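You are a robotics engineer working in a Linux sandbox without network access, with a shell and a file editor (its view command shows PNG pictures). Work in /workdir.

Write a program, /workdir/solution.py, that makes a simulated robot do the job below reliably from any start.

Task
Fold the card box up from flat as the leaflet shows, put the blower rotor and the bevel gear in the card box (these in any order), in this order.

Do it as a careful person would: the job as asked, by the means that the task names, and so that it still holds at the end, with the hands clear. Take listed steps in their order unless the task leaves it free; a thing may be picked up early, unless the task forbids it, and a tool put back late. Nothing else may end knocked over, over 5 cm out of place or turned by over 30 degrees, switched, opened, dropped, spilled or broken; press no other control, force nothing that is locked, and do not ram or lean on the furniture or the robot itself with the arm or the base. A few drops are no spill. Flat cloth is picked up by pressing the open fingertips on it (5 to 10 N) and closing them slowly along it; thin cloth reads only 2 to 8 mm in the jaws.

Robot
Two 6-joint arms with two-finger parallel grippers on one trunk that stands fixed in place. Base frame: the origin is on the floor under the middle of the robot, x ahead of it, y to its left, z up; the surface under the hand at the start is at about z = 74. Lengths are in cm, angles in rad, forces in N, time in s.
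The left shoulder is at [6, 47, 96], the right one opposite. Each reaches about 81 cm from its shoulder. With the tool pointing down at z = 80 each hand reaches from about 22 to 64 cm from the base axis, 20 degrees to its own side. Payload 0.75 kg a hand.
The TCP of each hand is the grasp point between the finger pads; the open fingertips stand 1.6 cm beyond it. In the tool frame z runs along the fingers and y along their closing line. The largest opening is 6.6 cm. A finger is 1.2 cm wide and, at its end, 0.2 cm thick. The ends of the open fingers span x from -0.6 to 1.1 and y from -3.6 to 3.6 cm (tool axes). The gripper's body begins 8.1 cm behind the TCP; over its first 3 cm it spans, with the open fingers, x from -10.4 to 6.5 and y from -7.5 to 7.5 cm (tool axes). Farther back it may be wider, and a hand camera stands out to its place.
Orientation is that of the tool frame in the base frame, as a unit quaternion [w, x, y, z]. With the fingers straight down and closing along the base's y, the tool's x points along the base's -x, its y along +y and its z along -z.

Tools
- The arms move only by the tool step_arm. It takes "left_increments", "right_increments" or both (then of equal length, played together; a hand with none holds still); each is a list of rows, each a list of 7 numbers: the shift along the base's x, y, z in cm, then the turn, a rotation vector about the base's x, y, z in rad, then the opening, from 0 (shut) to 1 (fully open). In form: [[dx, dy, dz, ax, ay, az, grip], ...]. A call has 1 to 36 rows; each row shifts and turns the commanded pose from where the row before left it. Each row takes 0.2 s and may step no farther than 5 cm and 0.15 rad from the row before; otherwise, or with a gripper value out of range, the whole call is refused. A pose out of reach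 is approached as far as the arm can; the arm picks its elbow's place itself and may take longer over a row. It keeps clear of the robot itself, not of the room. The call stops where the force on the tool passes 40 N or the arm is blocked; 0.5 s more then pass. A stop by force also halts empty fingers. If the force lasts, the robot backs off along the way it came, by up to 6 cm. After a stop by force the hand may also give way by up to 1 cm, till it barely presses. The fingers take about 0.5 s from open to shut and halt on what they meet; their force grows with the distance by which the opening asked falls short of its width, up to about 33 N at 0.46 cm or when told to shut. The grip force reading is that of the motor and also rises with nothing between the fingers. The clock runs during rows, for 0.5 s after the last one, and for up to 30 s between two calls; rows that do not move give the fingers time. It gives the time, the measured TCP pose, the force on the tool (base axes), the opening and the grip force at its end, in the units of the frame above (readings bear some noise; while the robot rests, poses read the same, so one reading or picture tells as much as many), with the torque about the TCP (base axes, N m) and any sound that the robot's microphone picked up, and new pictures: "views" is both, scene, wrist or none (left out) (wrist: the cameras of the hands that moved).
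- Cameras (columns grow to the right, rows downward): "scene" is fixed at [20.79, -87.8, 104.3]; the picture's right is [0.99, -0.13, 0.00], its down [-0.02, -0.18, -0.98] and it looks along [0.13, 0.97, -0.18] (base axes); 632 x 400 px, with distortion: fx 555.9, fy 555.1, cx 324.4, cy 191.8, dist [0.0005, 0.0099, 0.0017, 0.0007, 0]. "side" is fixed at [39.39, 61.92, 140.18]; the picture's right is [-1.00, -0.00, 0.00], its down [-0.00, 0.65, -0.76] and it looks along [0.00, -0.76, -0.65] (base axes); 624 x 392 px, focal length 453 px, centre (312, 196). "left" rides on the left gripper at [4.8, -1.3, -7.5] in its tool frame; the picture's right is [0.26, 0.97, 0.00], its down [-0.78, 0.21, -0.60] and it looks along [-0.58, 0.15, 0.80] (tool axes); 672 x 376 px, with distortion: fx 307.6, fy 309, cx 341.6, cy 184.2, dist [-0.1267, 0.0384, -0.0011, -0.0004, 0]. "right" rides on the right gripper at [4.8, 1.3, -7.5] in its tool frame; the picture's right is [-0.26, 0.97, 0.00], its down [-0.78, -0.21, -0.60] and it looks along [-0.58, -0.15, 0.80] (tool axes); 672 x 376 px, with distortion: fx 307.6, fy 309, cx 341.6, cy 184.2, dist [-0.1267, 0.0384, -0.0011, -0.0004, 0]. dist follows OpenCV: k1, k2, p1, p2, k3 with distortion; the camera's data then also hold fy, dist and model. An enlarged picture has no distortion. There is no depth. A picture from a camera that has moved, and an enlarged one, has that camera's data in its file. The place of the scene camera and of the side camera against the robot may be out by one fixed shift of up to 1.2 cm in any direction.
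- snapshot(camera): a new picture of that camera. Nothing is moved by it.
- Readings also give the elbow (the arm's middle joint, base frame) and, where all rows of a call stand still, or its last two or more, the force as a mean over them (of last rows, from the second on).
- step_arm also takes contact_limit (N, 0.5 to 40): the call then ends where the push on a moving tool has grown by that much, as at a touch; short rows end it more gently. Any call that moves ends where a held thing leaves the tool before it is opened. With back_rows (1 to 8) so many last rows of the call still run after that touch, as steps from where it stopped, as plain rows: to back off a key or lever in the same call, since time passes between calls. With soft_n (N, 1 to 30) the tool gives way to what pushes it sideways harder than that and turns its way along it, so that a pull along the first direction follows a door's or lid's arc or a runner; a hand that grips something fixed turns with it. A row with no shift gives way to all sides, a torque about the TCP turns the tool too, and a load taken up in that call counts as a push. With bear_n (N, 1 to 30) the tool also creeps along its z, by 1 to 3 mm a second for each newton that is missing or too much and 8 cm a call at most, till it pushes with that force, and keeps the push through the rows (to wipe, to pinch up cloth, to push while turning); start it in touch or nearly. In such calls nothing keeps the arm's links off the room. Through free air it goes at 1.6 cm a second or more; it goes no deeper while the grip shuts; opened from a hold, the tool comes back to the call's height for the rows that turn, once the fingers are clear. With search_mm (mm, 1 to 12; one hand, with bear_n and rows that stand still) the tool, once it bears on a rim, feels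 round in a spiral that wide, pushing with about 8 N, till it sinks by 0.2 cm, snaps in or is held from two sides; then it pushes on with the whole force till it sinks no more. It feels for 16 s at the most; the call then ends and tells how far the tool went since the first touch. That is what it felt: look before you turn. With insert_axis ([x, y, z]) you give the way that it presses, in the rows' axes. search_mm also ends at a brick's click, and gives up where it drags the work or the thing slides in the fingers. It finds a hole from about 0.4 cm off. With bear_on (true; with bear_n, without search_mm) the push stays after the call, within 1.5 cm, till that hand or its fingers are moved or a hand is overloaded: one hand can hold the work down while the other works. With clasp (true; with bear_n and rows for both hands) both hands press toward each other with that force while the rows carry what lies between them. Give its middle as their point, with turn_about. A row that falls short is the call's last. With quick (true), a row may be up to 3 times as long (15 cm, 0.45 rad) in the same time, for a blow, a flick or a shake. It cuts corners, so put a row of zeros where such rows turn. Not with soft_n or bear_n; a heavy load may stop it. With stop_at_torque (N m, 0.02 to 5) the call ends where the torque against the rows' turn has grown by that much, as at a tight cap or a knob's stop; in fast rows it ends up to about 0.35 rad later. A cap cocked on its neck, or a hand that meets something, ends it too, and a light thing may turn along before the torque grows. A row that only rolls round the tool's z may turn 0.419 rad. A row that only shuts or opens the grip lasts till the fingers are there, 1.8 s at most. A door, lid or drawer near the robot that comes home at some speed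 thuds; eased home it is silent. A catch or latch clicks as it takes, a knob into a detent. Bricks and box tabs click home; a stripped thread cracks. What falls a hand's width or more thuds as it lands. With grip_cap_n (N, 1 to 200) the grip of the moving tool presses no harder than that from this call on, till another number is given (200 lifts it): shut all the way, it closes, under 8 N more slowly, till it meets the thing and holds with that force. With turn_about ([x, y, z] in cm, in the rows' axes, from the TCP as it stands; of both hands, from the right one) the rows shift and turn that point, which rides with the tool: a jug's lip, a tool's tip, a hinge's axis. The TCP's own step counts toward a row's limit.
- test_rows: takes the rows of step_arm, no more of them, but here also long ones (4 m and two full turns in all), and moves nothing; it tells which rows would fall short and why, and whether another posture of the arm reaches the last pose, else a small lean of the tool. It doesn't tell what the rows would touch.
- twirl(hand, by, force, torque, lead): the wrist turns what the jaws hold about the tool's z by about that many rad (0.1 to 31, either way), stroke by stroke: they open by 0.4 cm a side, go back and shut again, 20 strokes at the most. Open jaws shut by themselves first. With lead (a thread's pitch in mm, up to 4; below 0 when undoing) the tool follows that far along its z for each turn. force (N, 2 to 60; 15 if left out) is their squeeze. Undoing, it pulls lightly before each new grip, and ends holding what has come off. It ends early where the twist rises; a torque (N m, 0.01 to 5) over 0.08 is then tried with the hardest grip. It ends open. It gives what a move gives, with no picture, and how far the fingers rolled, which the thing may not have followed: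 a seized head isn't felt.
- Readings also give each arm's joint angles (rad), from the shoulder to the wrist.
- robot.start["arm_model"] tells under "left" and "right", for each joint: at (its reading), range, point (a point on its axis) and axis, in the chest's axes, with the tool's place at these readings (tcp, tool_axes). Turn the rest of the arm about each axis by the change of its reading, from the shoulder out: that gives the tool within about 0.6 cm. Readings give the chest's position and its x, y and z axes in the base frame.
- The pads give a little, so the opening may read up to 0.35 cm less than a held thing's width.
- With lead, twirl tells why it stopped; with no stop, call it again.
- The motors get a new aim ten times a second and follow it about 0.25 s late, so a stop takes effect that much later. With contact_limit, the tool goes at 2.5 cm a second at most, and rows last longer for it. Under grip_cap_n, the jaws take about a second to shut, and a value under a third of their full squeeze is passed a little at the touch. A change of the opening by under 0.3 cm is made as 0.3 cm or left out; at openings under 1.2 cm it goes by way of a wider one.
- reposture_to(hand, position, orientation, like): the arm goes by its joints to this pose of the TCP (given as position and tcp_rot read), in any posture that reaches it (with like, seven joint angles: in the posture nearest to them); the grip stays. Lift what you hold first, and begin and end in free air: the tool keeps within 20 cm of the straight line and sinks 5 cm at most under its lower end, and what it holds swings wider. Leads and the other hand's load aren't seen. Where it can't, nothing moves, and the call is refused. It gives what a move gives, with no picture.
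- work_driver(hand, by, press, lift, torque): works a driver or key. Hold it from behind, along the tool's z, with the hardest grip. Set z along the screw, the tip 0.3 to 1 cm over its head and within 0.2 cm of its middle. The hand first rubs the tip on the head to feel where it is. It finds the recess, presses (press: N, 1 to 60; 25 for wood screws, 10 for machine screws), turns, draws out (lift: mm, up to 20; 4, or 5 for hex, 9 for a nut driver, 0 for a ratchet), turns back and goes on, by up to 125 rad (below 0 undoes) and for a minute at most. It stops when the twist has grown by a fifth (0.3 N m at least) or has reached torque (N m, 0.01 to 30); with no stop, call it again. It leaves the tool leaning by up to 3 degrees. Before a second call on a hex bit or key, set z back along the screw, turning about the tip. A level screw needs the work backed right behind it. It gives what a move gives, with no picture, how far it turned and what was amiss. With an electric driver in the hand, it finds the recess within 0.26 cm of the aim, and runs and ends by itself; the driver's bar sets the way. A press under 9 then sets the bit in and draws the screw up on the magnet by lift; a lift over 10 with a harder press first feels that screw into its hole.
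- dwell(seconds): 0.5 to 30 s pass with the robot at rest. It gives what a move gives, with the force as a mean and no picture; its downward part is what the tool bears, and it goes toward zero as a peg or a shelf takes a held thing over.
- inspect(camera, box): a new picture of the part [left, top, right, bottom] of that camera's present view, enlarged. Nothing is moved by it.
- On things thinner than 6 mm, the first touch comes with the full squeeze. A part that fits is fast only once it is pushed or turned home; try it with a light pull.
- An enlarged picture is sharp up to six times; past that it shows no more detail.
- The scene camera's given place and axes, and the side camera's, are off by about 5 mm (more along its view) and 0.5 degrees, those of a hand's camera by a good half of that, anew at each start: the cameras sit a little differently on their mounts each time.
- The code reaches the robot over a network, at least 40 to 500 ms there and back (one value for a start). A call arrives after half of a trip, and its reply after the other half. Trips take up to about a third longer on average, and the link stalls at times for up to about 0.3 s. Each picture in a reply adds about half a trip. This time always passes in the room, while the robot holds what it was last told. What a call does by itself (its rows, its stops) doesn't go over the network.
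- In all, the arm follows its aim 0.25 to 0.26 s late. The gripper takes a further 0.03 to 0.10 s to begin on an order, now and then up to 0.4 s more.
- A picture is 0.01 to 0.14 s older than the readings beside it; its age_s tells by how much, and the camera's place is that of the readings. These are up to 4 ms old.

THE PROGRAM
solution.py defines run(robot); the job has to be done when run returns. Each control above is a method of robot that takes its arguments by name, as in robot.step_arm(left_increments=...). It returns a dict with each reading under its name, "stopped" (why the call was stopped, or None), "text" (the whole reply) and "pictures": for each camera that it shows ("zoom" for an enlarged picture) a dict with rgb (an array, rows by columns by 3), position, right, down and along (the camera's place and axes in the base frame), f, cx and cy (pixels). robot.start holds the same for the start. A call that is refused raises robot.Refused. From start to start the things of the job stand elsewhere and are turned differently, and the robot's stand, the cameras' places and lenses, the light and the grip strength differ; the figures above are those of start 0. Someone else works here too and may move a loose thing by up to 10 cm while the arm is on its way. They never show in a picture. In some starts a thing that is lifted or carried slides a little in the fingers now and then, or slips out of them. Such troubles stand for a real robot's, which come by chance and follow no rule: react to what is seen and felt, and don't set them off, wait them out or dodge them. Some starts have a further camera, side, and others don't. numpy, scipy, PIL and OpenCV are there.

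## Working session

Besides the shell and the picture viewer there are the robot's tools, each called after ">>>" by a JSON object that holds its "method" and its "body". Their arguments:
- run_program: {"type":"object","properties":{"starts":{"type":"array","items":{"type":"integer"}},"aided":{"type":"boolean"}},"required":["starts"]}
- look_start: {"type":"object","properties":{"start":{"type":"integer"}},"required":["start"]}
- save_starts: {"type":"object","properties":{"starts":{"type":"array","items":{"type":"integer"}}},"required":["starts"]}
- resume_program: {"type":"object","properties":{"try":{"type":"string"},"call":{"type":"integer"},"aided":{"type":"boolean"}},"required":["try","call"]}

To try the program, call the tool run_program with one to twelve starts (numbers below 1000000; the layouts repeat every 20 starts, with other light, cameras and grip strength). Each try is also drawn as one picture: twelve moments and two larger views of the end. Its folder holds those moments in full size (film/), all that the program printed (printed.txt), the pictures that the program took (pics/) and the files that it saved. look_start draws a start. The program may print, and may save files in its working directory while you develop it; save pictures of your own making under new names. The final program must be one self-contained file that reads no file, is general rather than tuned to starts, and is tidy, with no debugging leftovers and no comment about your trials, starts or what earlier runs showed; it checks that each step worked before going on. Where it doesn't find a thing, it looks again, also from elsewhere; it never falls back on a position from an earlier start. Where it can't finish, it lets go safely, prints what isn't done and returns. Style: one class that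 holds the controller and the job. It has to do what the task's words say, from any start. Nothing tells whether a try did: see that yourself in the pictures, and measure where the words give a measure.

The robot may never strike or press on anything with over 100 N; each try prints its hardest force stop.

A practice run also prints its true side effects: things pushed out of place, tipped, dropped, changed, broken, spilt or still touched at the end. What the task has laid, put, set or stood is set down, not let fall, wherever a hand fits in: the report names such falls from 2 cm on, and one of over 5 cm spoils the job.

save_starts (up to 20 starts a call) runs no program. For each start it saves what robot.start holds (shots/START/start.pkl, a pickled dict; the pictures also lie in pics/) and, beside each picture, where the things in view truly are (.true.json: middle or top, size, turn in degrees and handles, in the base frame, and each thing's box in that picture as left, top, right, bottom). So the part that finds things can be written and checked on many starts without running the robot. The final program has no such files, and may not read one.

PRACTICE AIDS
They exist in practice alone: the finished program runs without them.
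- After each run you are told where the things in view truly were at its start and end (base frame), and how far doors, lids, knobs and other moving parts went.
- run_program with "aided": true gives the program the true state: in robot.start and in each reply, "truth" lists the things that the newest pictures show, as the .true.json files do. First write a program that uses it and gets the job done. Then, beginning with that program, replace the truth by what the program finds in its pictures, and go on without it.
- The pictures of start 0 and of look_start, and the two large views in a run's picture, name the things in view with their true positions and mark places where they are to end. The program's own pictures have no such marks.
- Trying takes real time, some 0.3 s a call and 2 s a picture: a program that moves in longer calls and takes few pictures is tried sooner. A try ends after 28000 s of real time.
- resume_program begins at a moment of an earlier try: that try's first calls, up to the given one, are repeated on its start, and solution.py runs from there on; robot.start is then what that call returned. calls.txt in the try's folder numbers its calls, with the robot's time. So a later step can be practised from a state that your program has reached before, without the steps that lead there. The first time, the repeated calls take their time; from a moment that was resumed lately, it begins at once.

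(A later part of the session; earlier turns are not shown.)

View /workdir/v/s1.png

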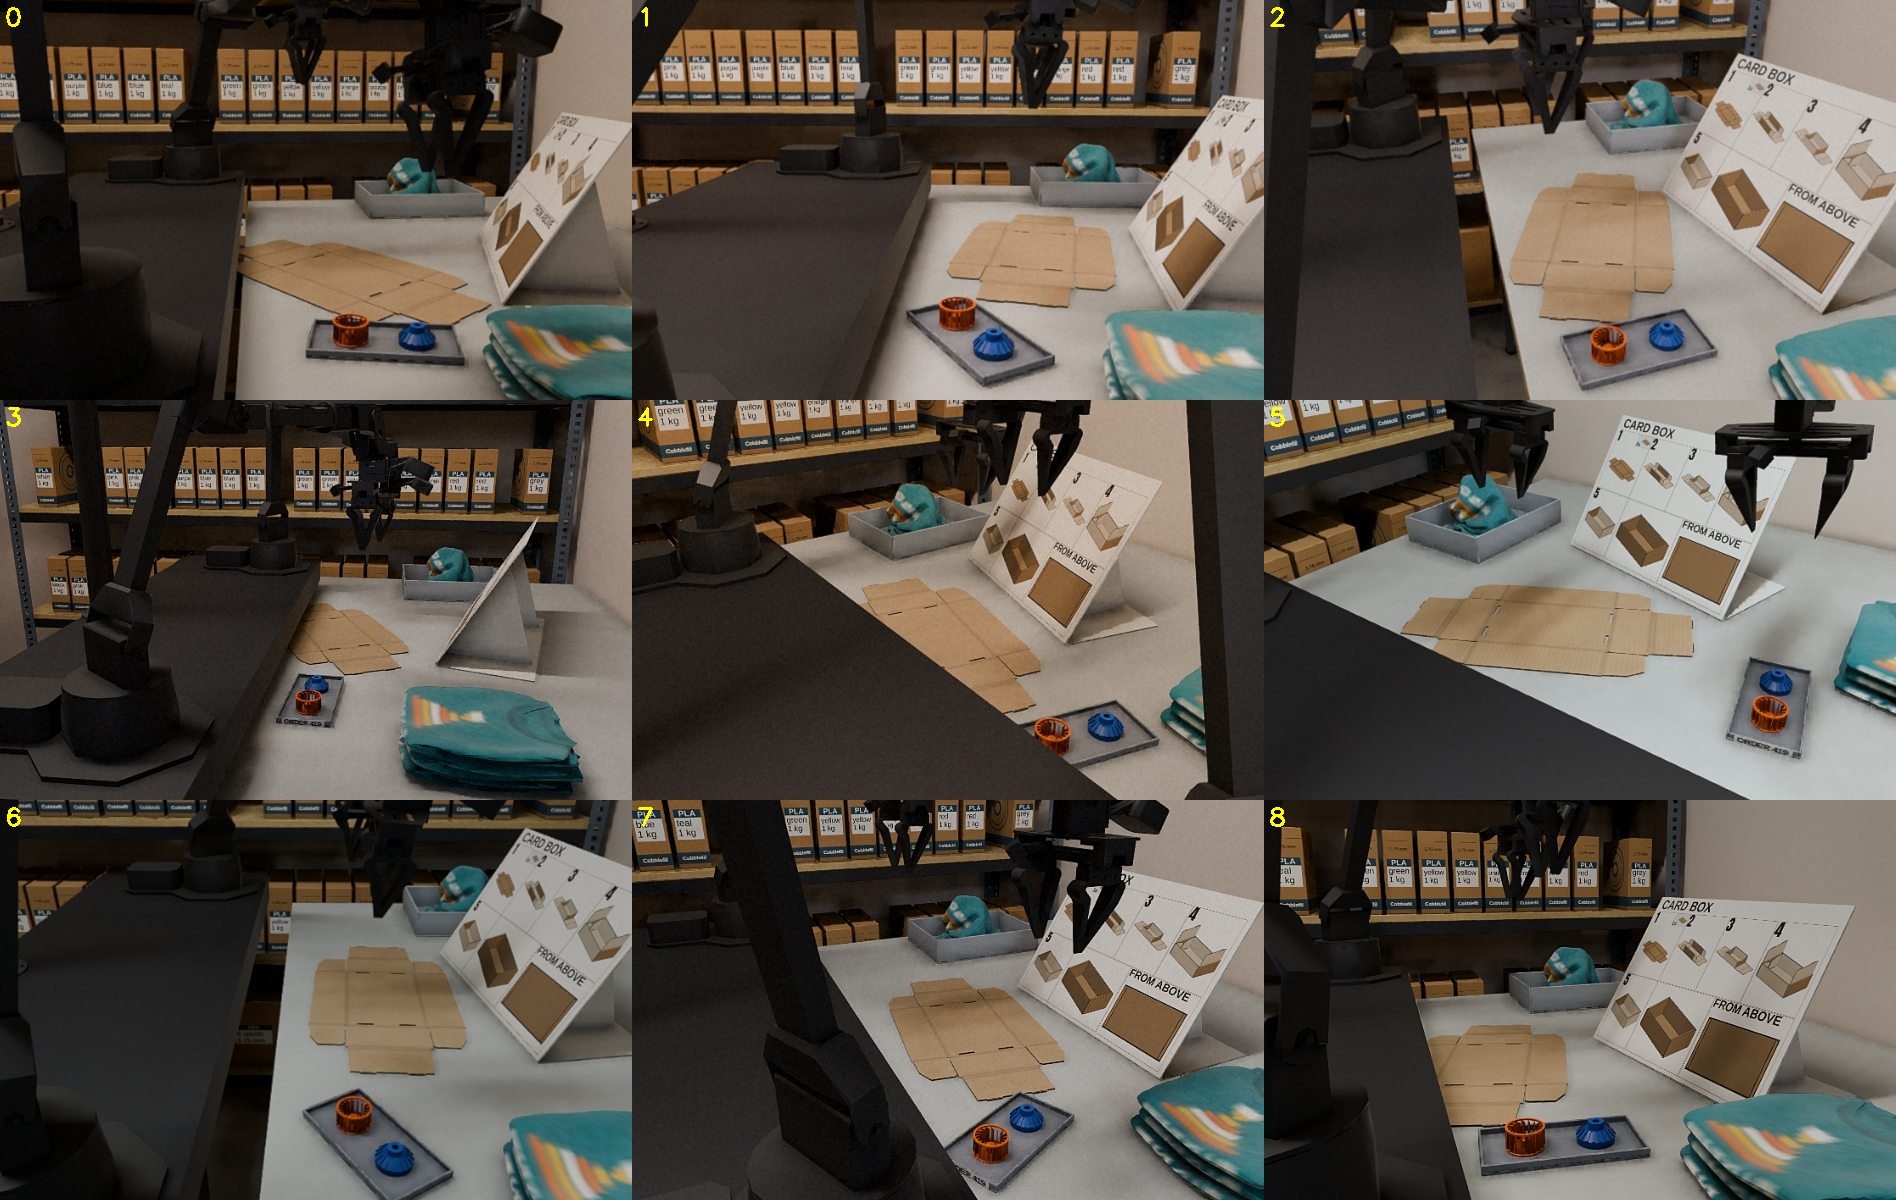

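View /workdir/v/s2.png

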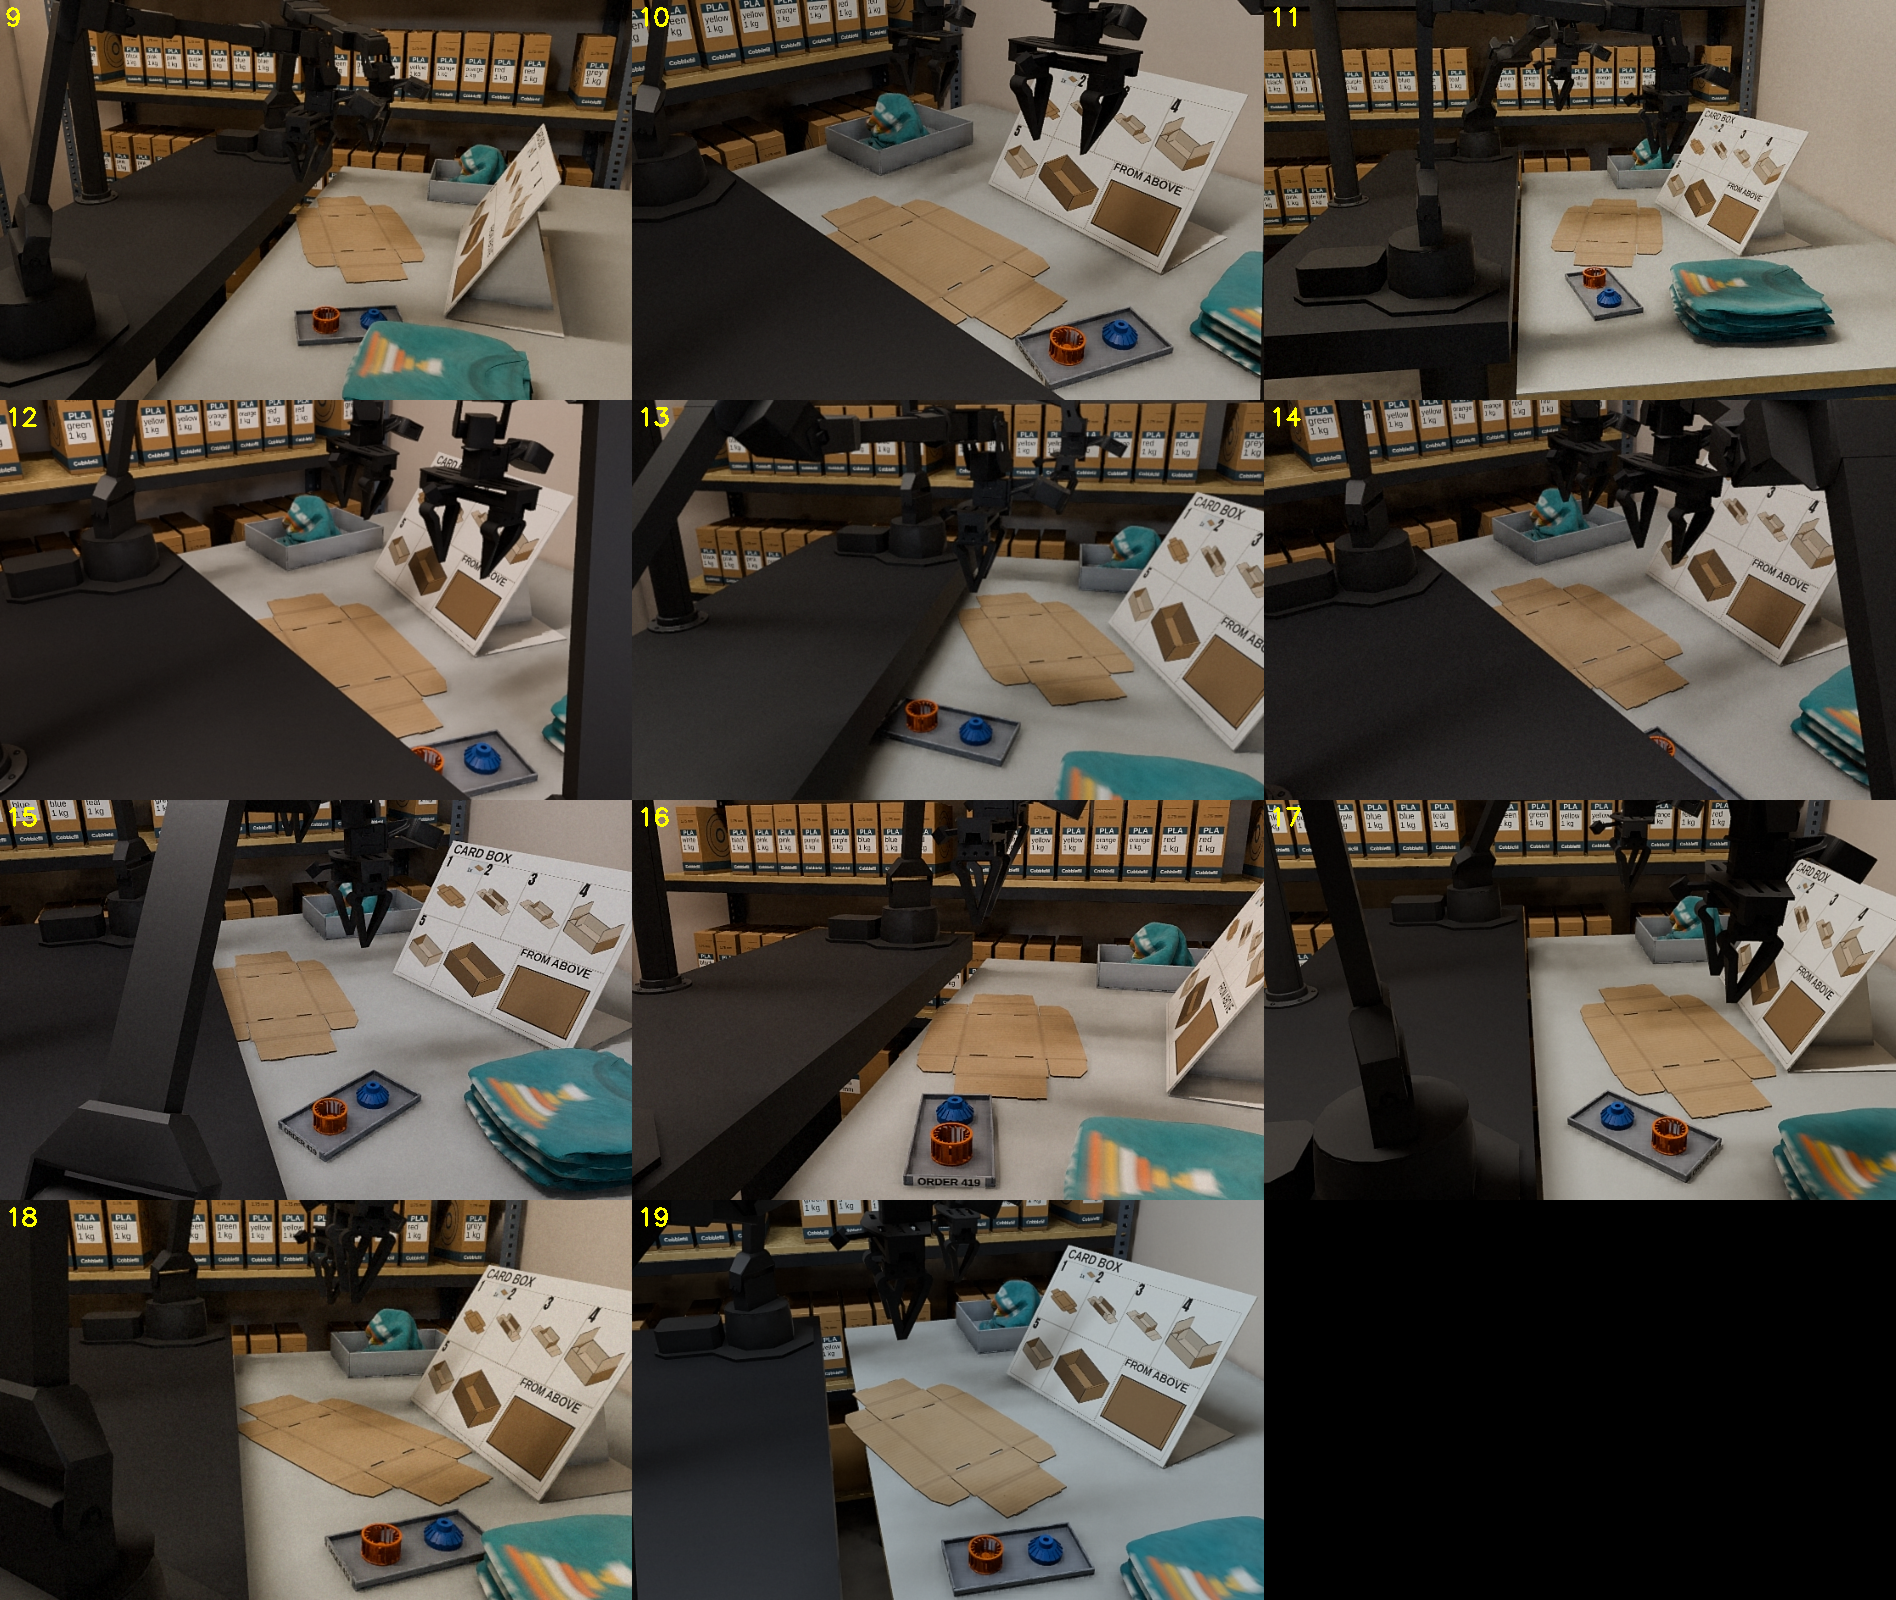

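View /workdir/v/d1.png

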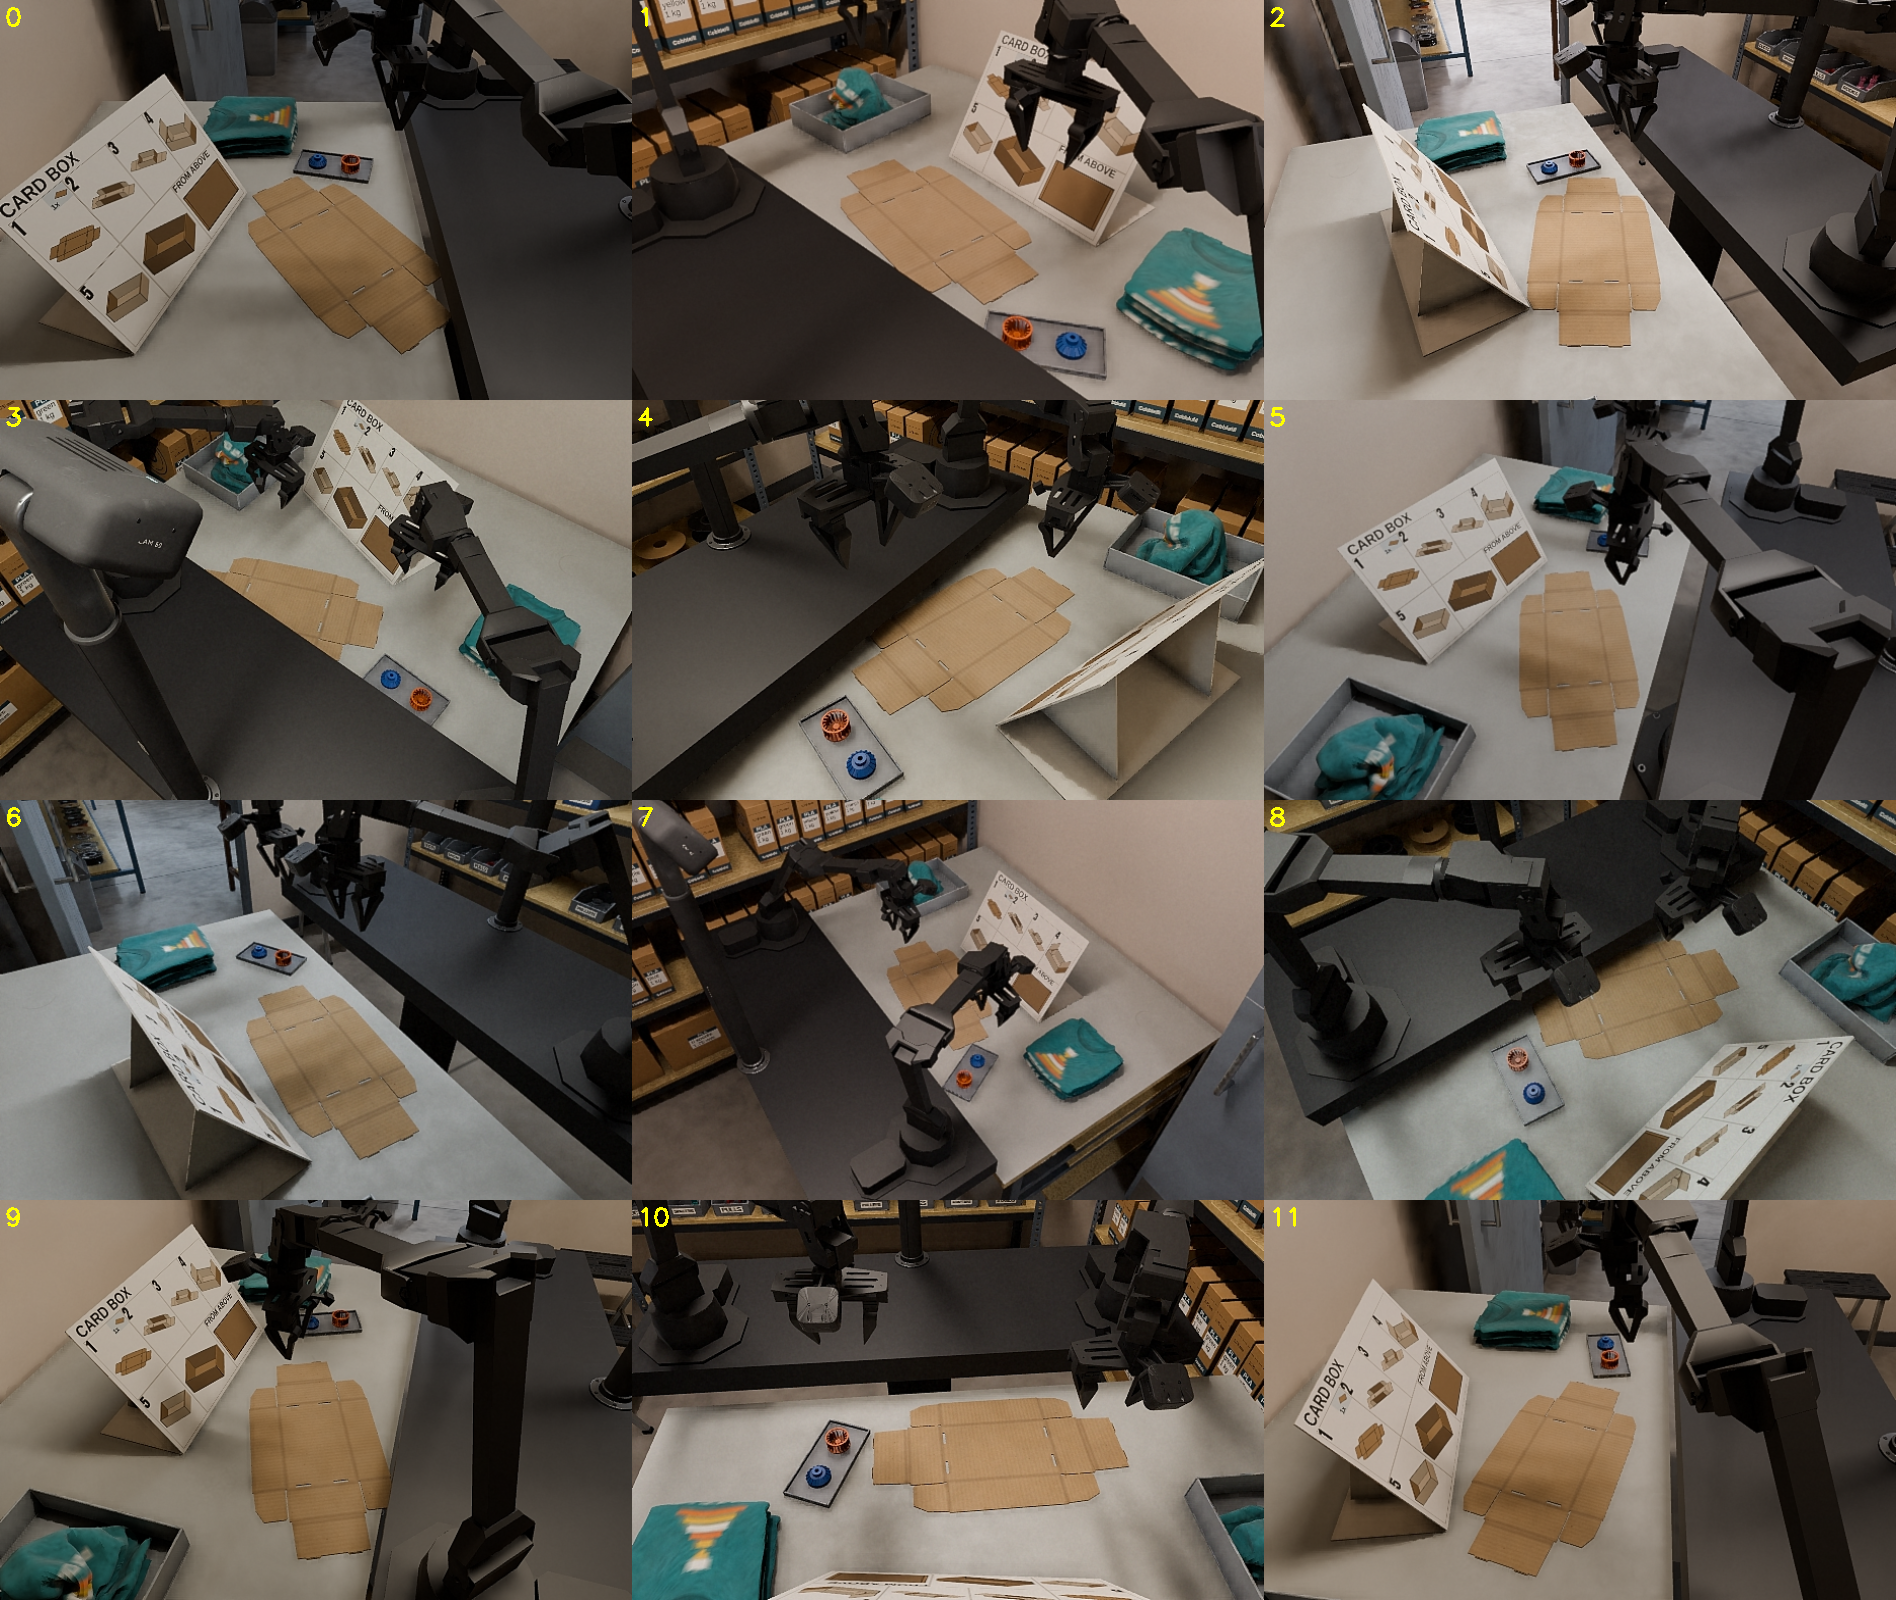

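```bash
cd /workdir; cat > solution.py <<'E'
import json, numpy as np, time
def run(robot):
    print([m for m in dir(robot) if not m.startswith('_')])
    print(json.dumps(robot.start.get('truth')))
    r=robot.inspect(camera='scene', box=[350,20,632,280])
    print(r['text'])
    r=robot.inspect(camera='scene', box=[380,40,520,150])
    r=robot.inspect(camera='scene', box=[470,70,620,180])
    r=robot.inspect(camera='scene', box=[350,130,600,260])
    r=robot.inspect(camera='side', box=[230,180,500,330])
    print({k:(v if k!='rgb' else v.shape) for k,v in r['pictures']['zoom'].items()})
    r=robot.inspect(camera='side', box=[230,190,370,320])
    print(r.keys())
    print(json.dumps(r.get('truth')))
E
```

```text
(no output)
```

>>> {"method": "run_program", "body": {"starts": [10], "aided": true}}

```text
start 10: the program ran to its end; ended at 2 s after 6 calls; force stops 0; side effects: none; picture: runs/002_start10/film.png
truly, at the start (base frame, cm): card box middle [35.0, 14.2, 74.1], turned -90.0 degrees; blower rotor middle [31.6, -16.5, 75.7], turned -112.0 degrees; card box inside top [35.4, 14.2, 74.3], turned -90.0 degrees; bevel gear middle [39.0, -19.6, 75.6], turned -112.0 degrees; card box left back ear middle [44.8, 27.6, 74.1], turned to 0.0 degrees (shut 90.0, open 0.0); card box left outer wall middle [35.1, 28.2, 74.1], turned to 0.0 degrees (shut 90.0, open 0.0); card box left wall top middle [35.1, 31.7, 74.1], turned to 0.0 degrees (shut 90.0, open 0.0); card box back wall middle [44.9, 14.2, 74.1], turned to 0.0 degrees (shut 90.0, open 0.0); card box left inner wall middle [35.1, 35.1, 74.1], turned to 0.0 degrees (shut 90.0, open 0.0); card box right inner wall middle [35.0, -6.7, 74.1], turned to 0.0 degrees (shut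 90.0, open 0.0); order tray middle [35.3, -18.0, 74.6], turned -112.0 degrees; card box right wall top middle [35.0, -3.3, 74.1], turned to 0.0 degrees (shut 90.0, open 0.0); card box right outer wall middle [35.0, 0.2, 74.1], turned to 0.0 degrees (shut 90.0, open 0.0); card box left front ear middle [25.4, 27.7, 74.1], turned to 0.0 degrees (shut 90.0, open 0.0); card box right front ear middle [25.3, 0.7, 74.1], turned to 0.0 degrees (shut 90.0, open 0.0); card box right back ear middle [44.7, 0.7, 74.1], turned to 0.0 degrees (shut 90.0, open 0.0)
truly, at the end (base frame, cm): card box middle [35.0, 14.2, 74.1], turned -90.0 degrees; blower rotor middle [31.6, -16.5, 75.7], turned -112.0 degrees; card box inside top [35.4, 14.2, 74.3], turned -90.0 degrees; bevel gear middle [39.0, -19.6, 75.6], turned -112.0 degrees; card box left back ear middle [44.8, 27.6, 74.1], turned to 0.0 degrees (shut 90.0, open 0.0); card box left outer wall middle [35.1, 28.2, 74.1], turned to 0.0 degrees (shut 90.0, open 0.0); card box left wall top middle [35.1, 31.7, 74.1], turned to 0.0 degrees (shut 90.0, open 0.0); card box back wall middle [44.9, 14.2, 74.1], turned to 0.0 degrees (shut 90.0, open 0.0); card box left inner wall middle [35.1, 35.1, 74.1], turned to 0.0 degrees (shut 90.0, open 0.0); card box right inner wall middle [35.0, -6.7, 74.1], turned to 0.0 degrees (shut 90.0, open 0.0); order tray middle [35.3, -18.0, 74.6], turned -112.0 degrees; card box right wall top middle [35.0, -3.3, 74.1], turned to 0.0 degrees (shut 90.0, open 0.0); card box right outer wall middle [35.0, 0.2, 74.1], turned to 0.0 degrees (shut 90.0, open 0.0); card box left front ear middle [25.4, 27.7, 74.1], turned to 0.0 degrees (shut 90.0, open 0.0); card box right front ear middle [25.3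, 0.7, 74.1], turned to 0.0 degrees (shut 90.0, open 0.0); card box right back ear middle [44.7, 0.7, 74.1], turned to 0.0 degrees (shut 90.0, open 0.0)
truly, parts that move: card box left back ear turns from 90 (shut) to 0 (open) degrees: 0 at the start, 0 to 0 on the way, 0 at the end; card box left outer wall turns from 90 (shut) to 0 (open) degrees: 0 at the start, 0 to 0 on the way, 0 at the end; card box left wall top turns from 90 (shut) to 0 (open) degrees: 0 at the start, 0 to 0 on the way, 0 at the end; card box back wall turns from 90 (shut) to 0 (open) degrees: 0 at the start, 0 to 0 on the way, 0 at the end; card box left inner wall turns from 90 (shut) to 0 (open) degrees: 0 at the start, 0 to 0 on the way, 0 at the end; card box right inner wall turns from 90 (shut) to 0 (open) degrees: 0 at the start, 0 to 0 on the way, 0 at the end; card box right wall top turns from 90 (shut) to 0 (open) degrees: 0 at the start, 0 to 0 on the way, 0 at the end; card box right outer wall turns from 90 (shut) to 0 (open) degrees: 0 at the start, 0 to 0 on the way, 0 at the end
": "card box inside", "top": [35.4, 14.2, 74.3], "size": [17.2, 10.6], "yaw": -90.0}, {"name": "bevel gear", "centre": [39.0, -19.6, 75.6], "size": [4.1, 4.1, 2.4], "yaw": -112.0, "tilt": 0, "foot_top_z": [74.4, 76.8]}, {"name": "card box left back ear", "centre": [44.8, 27.6, 74.1], "handles": [[44.4, 30.1, 74.1]], "moves": "turns", "axis": [1.0, 0.0, 0.0], "pivot": [44.9, 24.7, 74.1], "now": 0.0, "shut_open": [90.0, 0.0]}, {"name": "card box left outer wall", "centre": [35.1, 28.2, 74.1], "moves": "turns", "axis": [1.0, 0.0, 0.0], "pivot": [35.1, 25.0, 74.1], "now": 0.0, "shut_open": [90.0, 0.0]}, {"name": "card box left wall top", "centre": [35.1, 31.7, 74.1], "moves": "turns", "axis": [1.0, 0.0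, 0.0], "pivot": [35.1, 31.3, 74.1], "now": 0.0, "shut_open": [90.0, 0.0]}, {"name": "card box back wall", "centre": [44.9, 14.2, 74.1], "moves": "turns", "axis": [0.0, -1.0, 0.0], "pivot": [41.7, 14.2, 74.1], "now": 0.0, "shut_open": [90.0, 0.0]}, {"name": "card box left inner wall", "centre": [35.1, 35.1, 74.1], "handles": [[35.1, 37.4, 74.1]], "moves": "turns", "axis": [1.0, 0.0, 0.0], "pivot": [35.1, 32.0, 74.1], "now": 0.0, "shut_open": [90.0, 0.0]}, {"name": "card box right inner wall", "centre": [35.0, -6.7, 74.1], "handles": [[35.0, -9.1, 74.1]], "moves": "turns", "axis": [-1.0, 0.0, 0.0], "pivot": [35.0, -3.6, 74.1], "now": 0.0, "shut_open": [90.0, 0.0]}, {"name": "order tray", "centre": [35.3, -18.0, 74.6], "size": [9.0, 18.0, 1.2], "yaw": -112.0, "tilt": 0, "foot_top_z": [74.0, 75.2]}, {"name": "card box right wall top", "centre": [35.0, -3.3, 74.1], "moves": "turns", "axis": [-1.0, 0.0, 0.0], "pivot": [35.0, -2.9, 74.1], "now": 0.0, "shut_open": [90.0, 0.0]}, {"name": "card box right outer wall", "centre": [35.0, 0.2, 74.1], "moves": "turns", "axis": [-1.0, 0.0, 0.0], "pivot": [35.0, 3.4, 74.1], "now": 0.0, "shut_open": [90.0, 0.0]}, {"name": "card box left front ear", "centre": [25.4, 27.7, 74.1], "handles": [[25.8, 30.1, 74.1]], "moves": "turns", "axis": [1.0, 0.0, 0.0], "pivot": [25.2, 24.7, 74.1], "now": 0.0, "shut_open": [90.0, 0.0]}, {"name": "card box right front ear", "centre": [25.3, 0.7, 74.1], "handles": [[25.7, -1.7, 74.1]], "moves": "turns", "axis": [-1.0, 0.0, 0.0], "pivot": [25.2, 3.7, 74.1], "now": 0.0, "shut_open": [90.0, 0.0]}, {"name": "card box right back ear", "centre": [44.7, 0.7, 74.1], "handles": [[44.3, -1.8, 74.1]], "moves": "turns", "axis": [-1.0, 0.0, 0.0], "pivot": [44.9, 3.7, 74.1], "now": 0.0, "shut_open": [90.0, 0.0]}]
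```

```bash
cd /workdir; ls -R runs; cat runs/002_start10/calls.txt; cut -c1-700 runs/002_start10/printed.txt
```

```text
runs:
002_start10

runs/002_start10:
calls.txt
film
film.png
pics
printed.txt
solution.py

runs/002_start10/film:
00_0s.png
01_0s.png
02_0s.png
03_0s.png
04_0s.png
05_0s.png
06_2s.png
07_2s.png
08_2s.png
09_2s.png
10_2s.png
11_2s.png

runs/002_start10/pics:
000_left.json
000_left.png
000_right.json
000_right.png
000_scene.json
000_scene.png
000_side.json
000_side.png
001_zoom.json
001_zoom.png
002_zoom.json
002_zoom.png
003_zoom.json
003_zoom.png
004_zoom.json
004_zoom.png
005_zoom.json
005_zoom.png
006_zoom.json
006_zoom.png
1 0.2 s inspect
2 0.6 s inspect
3 1.0 s inspect
4 1.4 s inspect
5 1.8 s inspect
6 2.2 s inspect
['Refused', 'start']
[{"name": "card box", "centre": [35.0, 14.2, 74.1], "size": [21.6, 13.3, 0.3], "yaw": -90.0, "tilt": 0, "foot_top_z": [74.0, 74.3]}, {"name": "blower rotor", "centre": [31.6, -16.5, 75.7], "size": [4.4, 4.4, 2.6], "yaw": -112.0, "tilt": 0, "foot_top_z": [74.4, 77.0]}, {"name": "card box inside", "top": [35.4, 14.2, 74.3], "size": [17.2, 10.6], "yaw": -90.0}, {"name": "bevel gear", "centre": [39.0, -19.6, 75.6], "size": [4.1, 4.1, 2.4], "yaw": -112.0, "tilt": 0, "foot_top_z": [74.4, 76.8]}, {"name": "card box left back ear", "centre": [44.8, 27.6, 74.1], "handles": [[44.4, 30.1, 74.1]], "moves": "turns", "axis": [1.0, 0.0, 0.0], "pivot": [44.9, 24.7, 74.1], "now": 0.0, "shut_open": [90.0, 0.0
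1.52 times; it has an f, cx and cy of its own
{'position': array([ 90.5 ,   0.2 , 146.62]), 'right': array([0.0891, 0.996 , 0.    ]), 'down': array([ 0.7209, -0.0645, -0.69  ]), 'along': array([-0.6873,  0.0615, -0.7238]), 'f': 1077.6, 'cx': 189.5, 'cy': 59.6, 'age_s': 0.115, 'rgb': (392, 624, 3)}
dict_keys(['stopped', 'text', '3.02 times; it has an f, cx and cy of its own', 'truth', 'pictures'])
[{"name": "card box", "centre": [35.0, 14.2, 74.1], "size": [21.6, 13.3, 0.3], "yaw": -90.0, "tilt": 0, "foot_top_z": [74.0, 74.3]}, {"name": "blower rotor", "centre": [31.6, -16.5, 75.7], "size": [4.4, 4.4, 2.6], "yaw": -112.0, "tilt": 0, "foot_top_z": [74.4, 77.0]}, {"name": "card box inside", "top": [35.4, 14.2, 74.3], "size": [17.2, 10.6], "yaw": -90.0}, {"name": "bevel gear", "centre": [39.0, -19.6, 75.6], "size": [4.1, 4.1, 2.4], "yaw": -112.0, "tilt": 0, "foot_top_z": [74.4, 76.8]}, {"name": "card box left back ear", "centre": [44.8, 27.6, 74.1], "handles": [[44.4, 30.1, 74.1]], "moves": "turns", "axis": [1.0, 0.0, 0.0], "pivot": [44.9, 24.7, 74.1], "now": 0.0, "shut_open": [90.0, 0.0
```

View /workdir/runs/002_start10/pics/001_zoom.png

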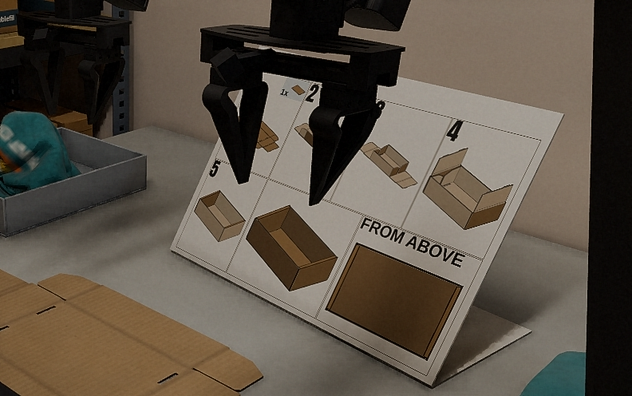

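```bash
cd /workdir; cat > cat.py <<'E'
import sys,cv2,numpy as np
out=sys.argv[1]; n=int(sys.argv[2]); ims=[cv2.imread(f) for f in sys.argv[3:]]
h=max(i.shape[0] for i in ims); w=max(i.shape[1] for i in ims)
o=[]
for f,i in zip(sys.argv[3:],ims):
    c=np.zeros((h,w,3),np.uint8); c[:i.shape[0],:i.shape[1]]=i; cv2.putText(c,f.split('/')[-1][:-4],(3,14),0,0.5,(0,255,255),1); o.append(c)
while len(o)%n: o.append(o[0]*0)
cv2.imwrite(out,np.vstack([np.hstack(o[i:i+n]) for i in range(0,len(o),n)]))
E
python3 cat.py v/a.png 2 runs/002_start10/pics/00{2,3,5,6}_zoom.png
```

```text
(no output)
```

View /workdir/v/a.png

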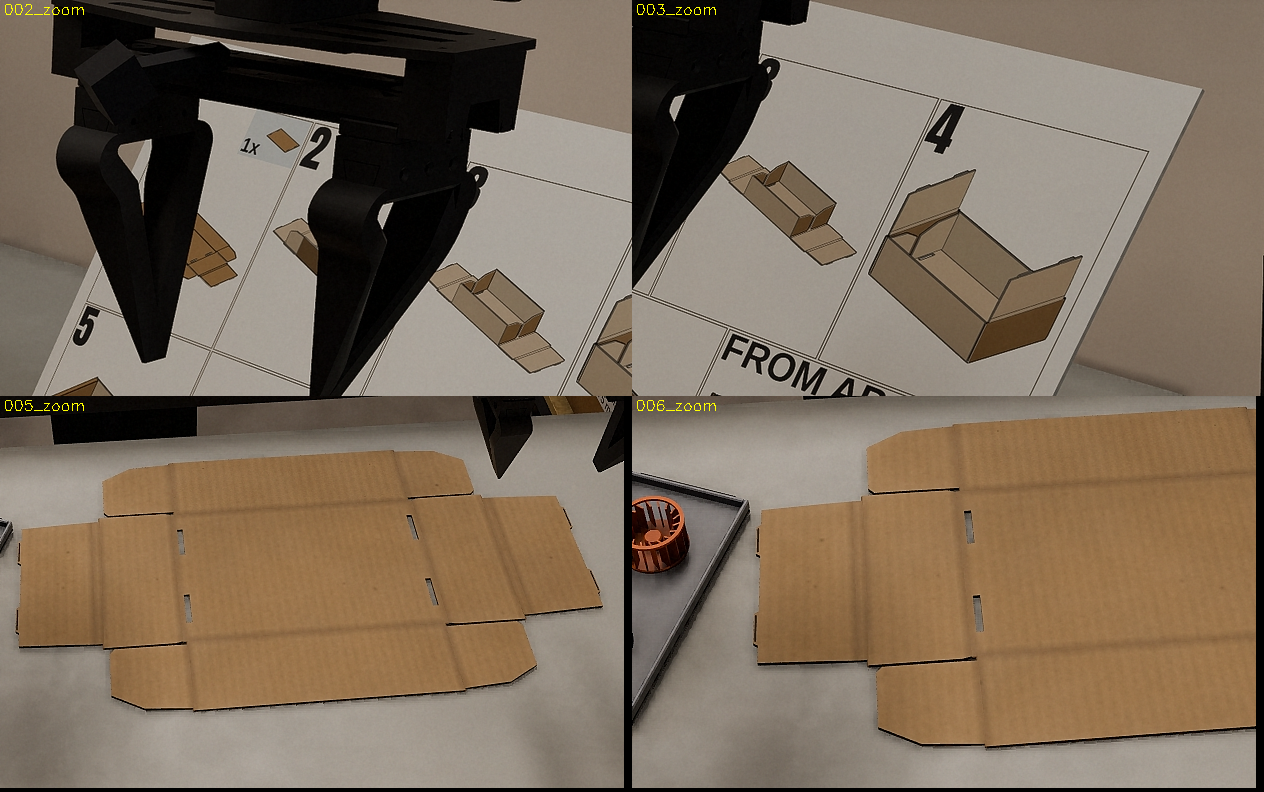

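```bash
cd /workdir; cat > solution.py <<'E'
import json, numpy as np, time
from scipy.spatial.transform import Rotation as Ro
np.set_printoptions(precision=2,suppress=True,linewidth=200)
def Rq(q): return Ro.from_quat([q[1],q[2],q[3],q[0]])
def run(robot):
    c=np.array(robot.start['left_position']); R0=Rq(robot.start['left_tcp_rot'])
    def st(rows,**k):
        nonlocal c
        r=robot.step_arm(left_increments=rows,**k)
        c=c+np.sum(np.array(rows)[:,:3],0)
        print(round(r['time_s'],2),'cmd',c,'err',np.array(r['left_position'])-c,'rot',np.degrees((Rq(r['left_tcp_rot'])*R0.inv()).as_rotvec()),'F',r['left_ft_force'],r['left_opening'],r['stopped'])
        return r
    r=st([[0,0,0,0,0,0,0]]*4); print(r['text']); print(r.keys())
    for i in range(3): st([[0,0,0,0,0,0,0]])
    st([[-2,0,-2,0,0,0,0]]*5)
    for i in range(2): st([[0,0,0,0,0,0,0]])
    for d in ([.2,0,0],[-.2,0,0],[0,.2,0],[0,-.2,0],[0,0,.2],[0,0,-.2]):
        for i in range(5): st([d+[0,0,0,0]])
    st([[0,-2,-1.5,0,0,0,0]]*6)
    for i in range(16): r=st([[0,0,-.3,0,0,0,0]])
    print(r['text'])
    r=robot.inspect(camera='side', box=[330,150,470,290])
    r=robot.inspect(camera='scene', box=[220,130,380,290])
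    r=robot.snapshot(camera='left')
    for i in range(12): r=st([[0,0,.3,0,0,0,0]])
    r=st([[0,0,-.5,0,0,0,0]]*8,contact_limit=3); print(r['text'])
    for i in range(2): st([[0,0,0,0,0,0,0]])
    st([[0,0,2,0,0,0,0]]*3)
    r=robot.test_rows(left_increments=[[0,-60,0,0,0,0,0]]); print(r)
E
```

```text
(no output)
```

>>> {"method": "run_program", "body": {"starts": [10]}}

```text
start 10: the program ran to its end; ended at 74 s after 74 calls; force stops 0; side effects: none; picture: runs/003_start10/film.png
truly, at the start (base frame, cm): card box middle [35.0, 14.2, 74.1], turned -90.0 degrees; blower rotor middle [31.6, -16.5, 75.7], turned -112.0 degrees; card box inside top [35.4, 14.2, 74.3], turned -90.0 degrees; bevel gear middle [39.0, -19.6, 75.6], turned -112.0 degrees; card box left back ear middle [44.8, 27.6, 74.1], turned to 0.0 degrees (shut 90.0, open 0.0); card box left outer wall middle [35.1, 28.2, 74.1], turned to 0.0 degrees (shut 90.0, open 0.0); card box left wall top middle [35.1, 31.7, 74.1], turned to 0.0 degrees (shut 90.0, open 0.0); card box back wall middle [44.9, 14.2, 74.1], turned to 0.0 degrees (shut 90.0, open 0.0); card box left inner wall middle [35.1, 35.1, 74.1], turned to 0.0 degrees (shut 90.0, open 0.0); card box right inner wall middle [35.0, -6.7, 74.1], turned to 0.0 degrees (shut 90.0, open 0.0); order tray middle [35.3, -18.0, 74.6], turned -112.0 degrees; card box right wall top middle [35.0, -3.3, 74.1], turned to 0.0 degrees (shut 90.0, open 0.0); card box right outer wall middle [35.0, 0.2, 74.1], turned to 0.0 degrees (shut 90.0, open 0.0); card box left front ear middle [25.4, 27.7, 74.1], turned to 0.0 degrees (shut 90.0, open 0.0); card box right front ear middle [25.3, 0.7, 74.1], turned to 0.0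 degrees (shut 90.0, open 0.0); card box right back ear middle [44.7, 0.7, 74.1], turned to 0.0 degrees (shut 90.0, open 0.0)
truly, at the end (base frame, cm): card box middle [35.2, 14.0, 74.1], turned -90.0 degrees; blower rotor middle [31.6, -16.5, 75.7], turned -112.0 degrees; card box inside top [35.6, 14.0, 74.3], turned -90.0 degrees; bevel gear middle [39.0, -19.6, 75.6], turned -112.0 degrees; card box back wall middle [45.0, 14.0, 74.2], turned to 0.0 degrees (shut 90.0, open 0.0); card box front wall middle [25.4, 14.0, 74.2], turned to 0.0 degrees (shut 90.0, open 0.0); card box left outer wall middle [35.2, 28.0, 74.2], turned to 0.0 degrees (shut 90.0, open 0.0); card box right outer wall middle [35.2, 0.0, 74.2], turned to 0.0 degrees (shut 90.0, open 0.0); card box left back ear middle [44.9, 27.4, 74.2], turned to 0.0 degrees (shut 90.0, open 0.0); card box left front ear middle [25.6, 27.5, 74.2], turned to 0.0 degrees (shut 90.0, open 0.0); card box left wall top middle [35.3, 31.5, 74.2], turned to -0.0 degrees (shut 90.0, open 0.0); card box right back ear middle [44.9, 0.5, 74.2], turned to 0.0 degrees (shut 90.0, open 0.0); card box right front ear middle [25.5, 0.5, 74.2], turned to 0.0 degrees (shut 90.0, open 0.0); card box right wall top middle [35.2, -3.5, 74.2], turned to -0.0 degrees (shut 90.0, open 0.0); card box left inner wall middle [35.3, 34.9, 74.2], turned to -0.0 degrees (shut 90.0, open 0.0); card box right inner wall middle [35.2, -7.0, 74.2], turned to -0.0 degrees (shut 90.0, open 0.0)
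truly, parts that move: card box left back ear turns from 90 (shut) to 0 (open) degrees: 0 at the start, 0 to 0 on the way, 0 at the end; card box left outer wall turns from 90 (shut) to 0 (open) degrees: 0 at the start, 0 to 0 on the way, 0 at the end; card box left wall top turns from 90 (shut) to 0 (open) degrees: 0 at the start, 0 to 0 on the way, -0 at the end; card box back wall turns from 90 (shut) to 0 (open) degrees: 0 at the start, 0 to 0 on the way, 0 at the end; card box left inner wall turns from 90 (shut) to 0 (open) degrees: 0 at the start, 0 to 0 on the way, -0 at the end; card box right inner wall turns from 90 (shut) to 0 (open) degrees: 0 at the start, 0 to 0 on the way, -0 at the end; card box right wall top turns from 90 (shut) to 0 (open) degrees: 0 at the start, 0 to 0 on the way, -0 at the end; card box right outer wall turns from 90 (shut) to 0 (open) degrees: 0 at the start, 0 to 0 on the way, 0 at the end
None
63.3 cmd [35.74 14.87 75.92] err [-0.13  0.41 -0.06] rot [ 0.34 -0.23 -0.  ] F [-0.3, -0.4, -1.6] 0.0 None
64.3 cmd [35.74 14.87 76.22] err [-0.25  0.55 -0.34] rot [ 0.69  0.11 -0.01] F [0.4, 0.3, -1.7] 0.0 None
65.3 cmd [35.74 14.87 76.52] err [-0.31  0.6  -0.52] rot [ 0.8   0.11 -0.01] F [2.2, -1.3, -3.5] 0.0 None
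66.3 cmd [35.74 14.87 76.82] err [-0.26  0.53 -0.55] rot [ 0.69  0.11 -0.01] F [3.1, -3.0, -3.4] 0.0 None
67.3 cmd [35.74 14.87 77.12] err [-0.3   0.59 -0.67] rot [ 0.8   0.11 -0.01] F [2.1, -1.0, -3.3] 0.0 None
68.2 cmd [35.74 14.87 77.42] err [-0.28  0.56 -0.55] rot [ 0.69  0.11 -0.01] F [2.3, -2.7, -2.5] 0.0 None
70.4 cmd [35.74 14.87 73.42] err [0.09 0.14 2.42] rot [-0.35 -1.03 -0.12] F [1.8, -1.2, 1.6] 0.0 stopped in row 7 (left hand): the force on the tool changed by as much as was asked; the commanded pose now lies on the row's line, as far along as the tool got
time_s: 70.4
left_position: [35.83, 15.01, 75.84]
left_tcp_rot: [-0.002, 0.004, 1.0, 0.002]
left_ft_force: [1.8, -1.2, 1.6]
left_ft_torque: [0.07, 0.1, 0.0]
left_opening: 0.0
left_grasp_force: 25.8
left_joint angles: [0.82, 0.627, 0.0, 1.719, 0.002, 0.801, 0.812]
left_elbow: [21.3, 30.61, 116.81]
right_position: [33.43, -11.14, 102.18]
right_tcp_rot: [-0.004, -0.001, 1.0, -0.007]
right_ft_force: [-0.3, -0.2, -0.6]
right_ft_torque: [-0.01, 0.01, -0.01]
right_opening: 6.61
right_grasp_force: 0.0
right_joint angles: [0.918, 0.335, 0.0, 1.244, -0.002, 1.58, 0.915]
right_elbow: [15.41, -34.7, 122.39]
left joints allow a turn about the tool's z of: [3.84, -2.269]
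chest position: [-0.0, -0.01, 95.99]
chest axes: [[1.0, 0.0, 0.0], [0.0, 1.0, 0.0], [0.0, 0.0, 1.0]]
stopped in row 7 (left hand): the force on the tool changed by as much as was asked; the commanded pose now lies on the row's line, as far along as the tool got
71.4 cmd [35.74 14.87 73.42] err [0.1  0.14 2.42] rot [-0.35 -1.03 -0.12] F [1.7, -0.8, 0.0] 0.0 None
72.3 cmd [35.74 14.87 73.42] err [0.1  0.14 2.42] rot [-0.35 -1.03 -0.12] F [1.3, -0.8, -0.4] 0.0 None
73.7 cmd [35.74 14.87 79.42] err [-0.28  0.54  1.53] rot [ 0.57 -0.12 -0.12] F [-1.4, 1.2, -3.4] 0.0 None
{'stopped': None, 'text': 'left hand would fall short: row 1 (row 1: the arm would meet the other arm; short by 41.2 cm and 0.0 rad; no clear posture reaches the last pose from here)', 'left hand would fall short': 'row 1 (row 1: the arm would meet the other arm; short by 41.2 cm and 0.0 rad; no clear posture reaches the last pose from here)', 'pictures': {}}
```

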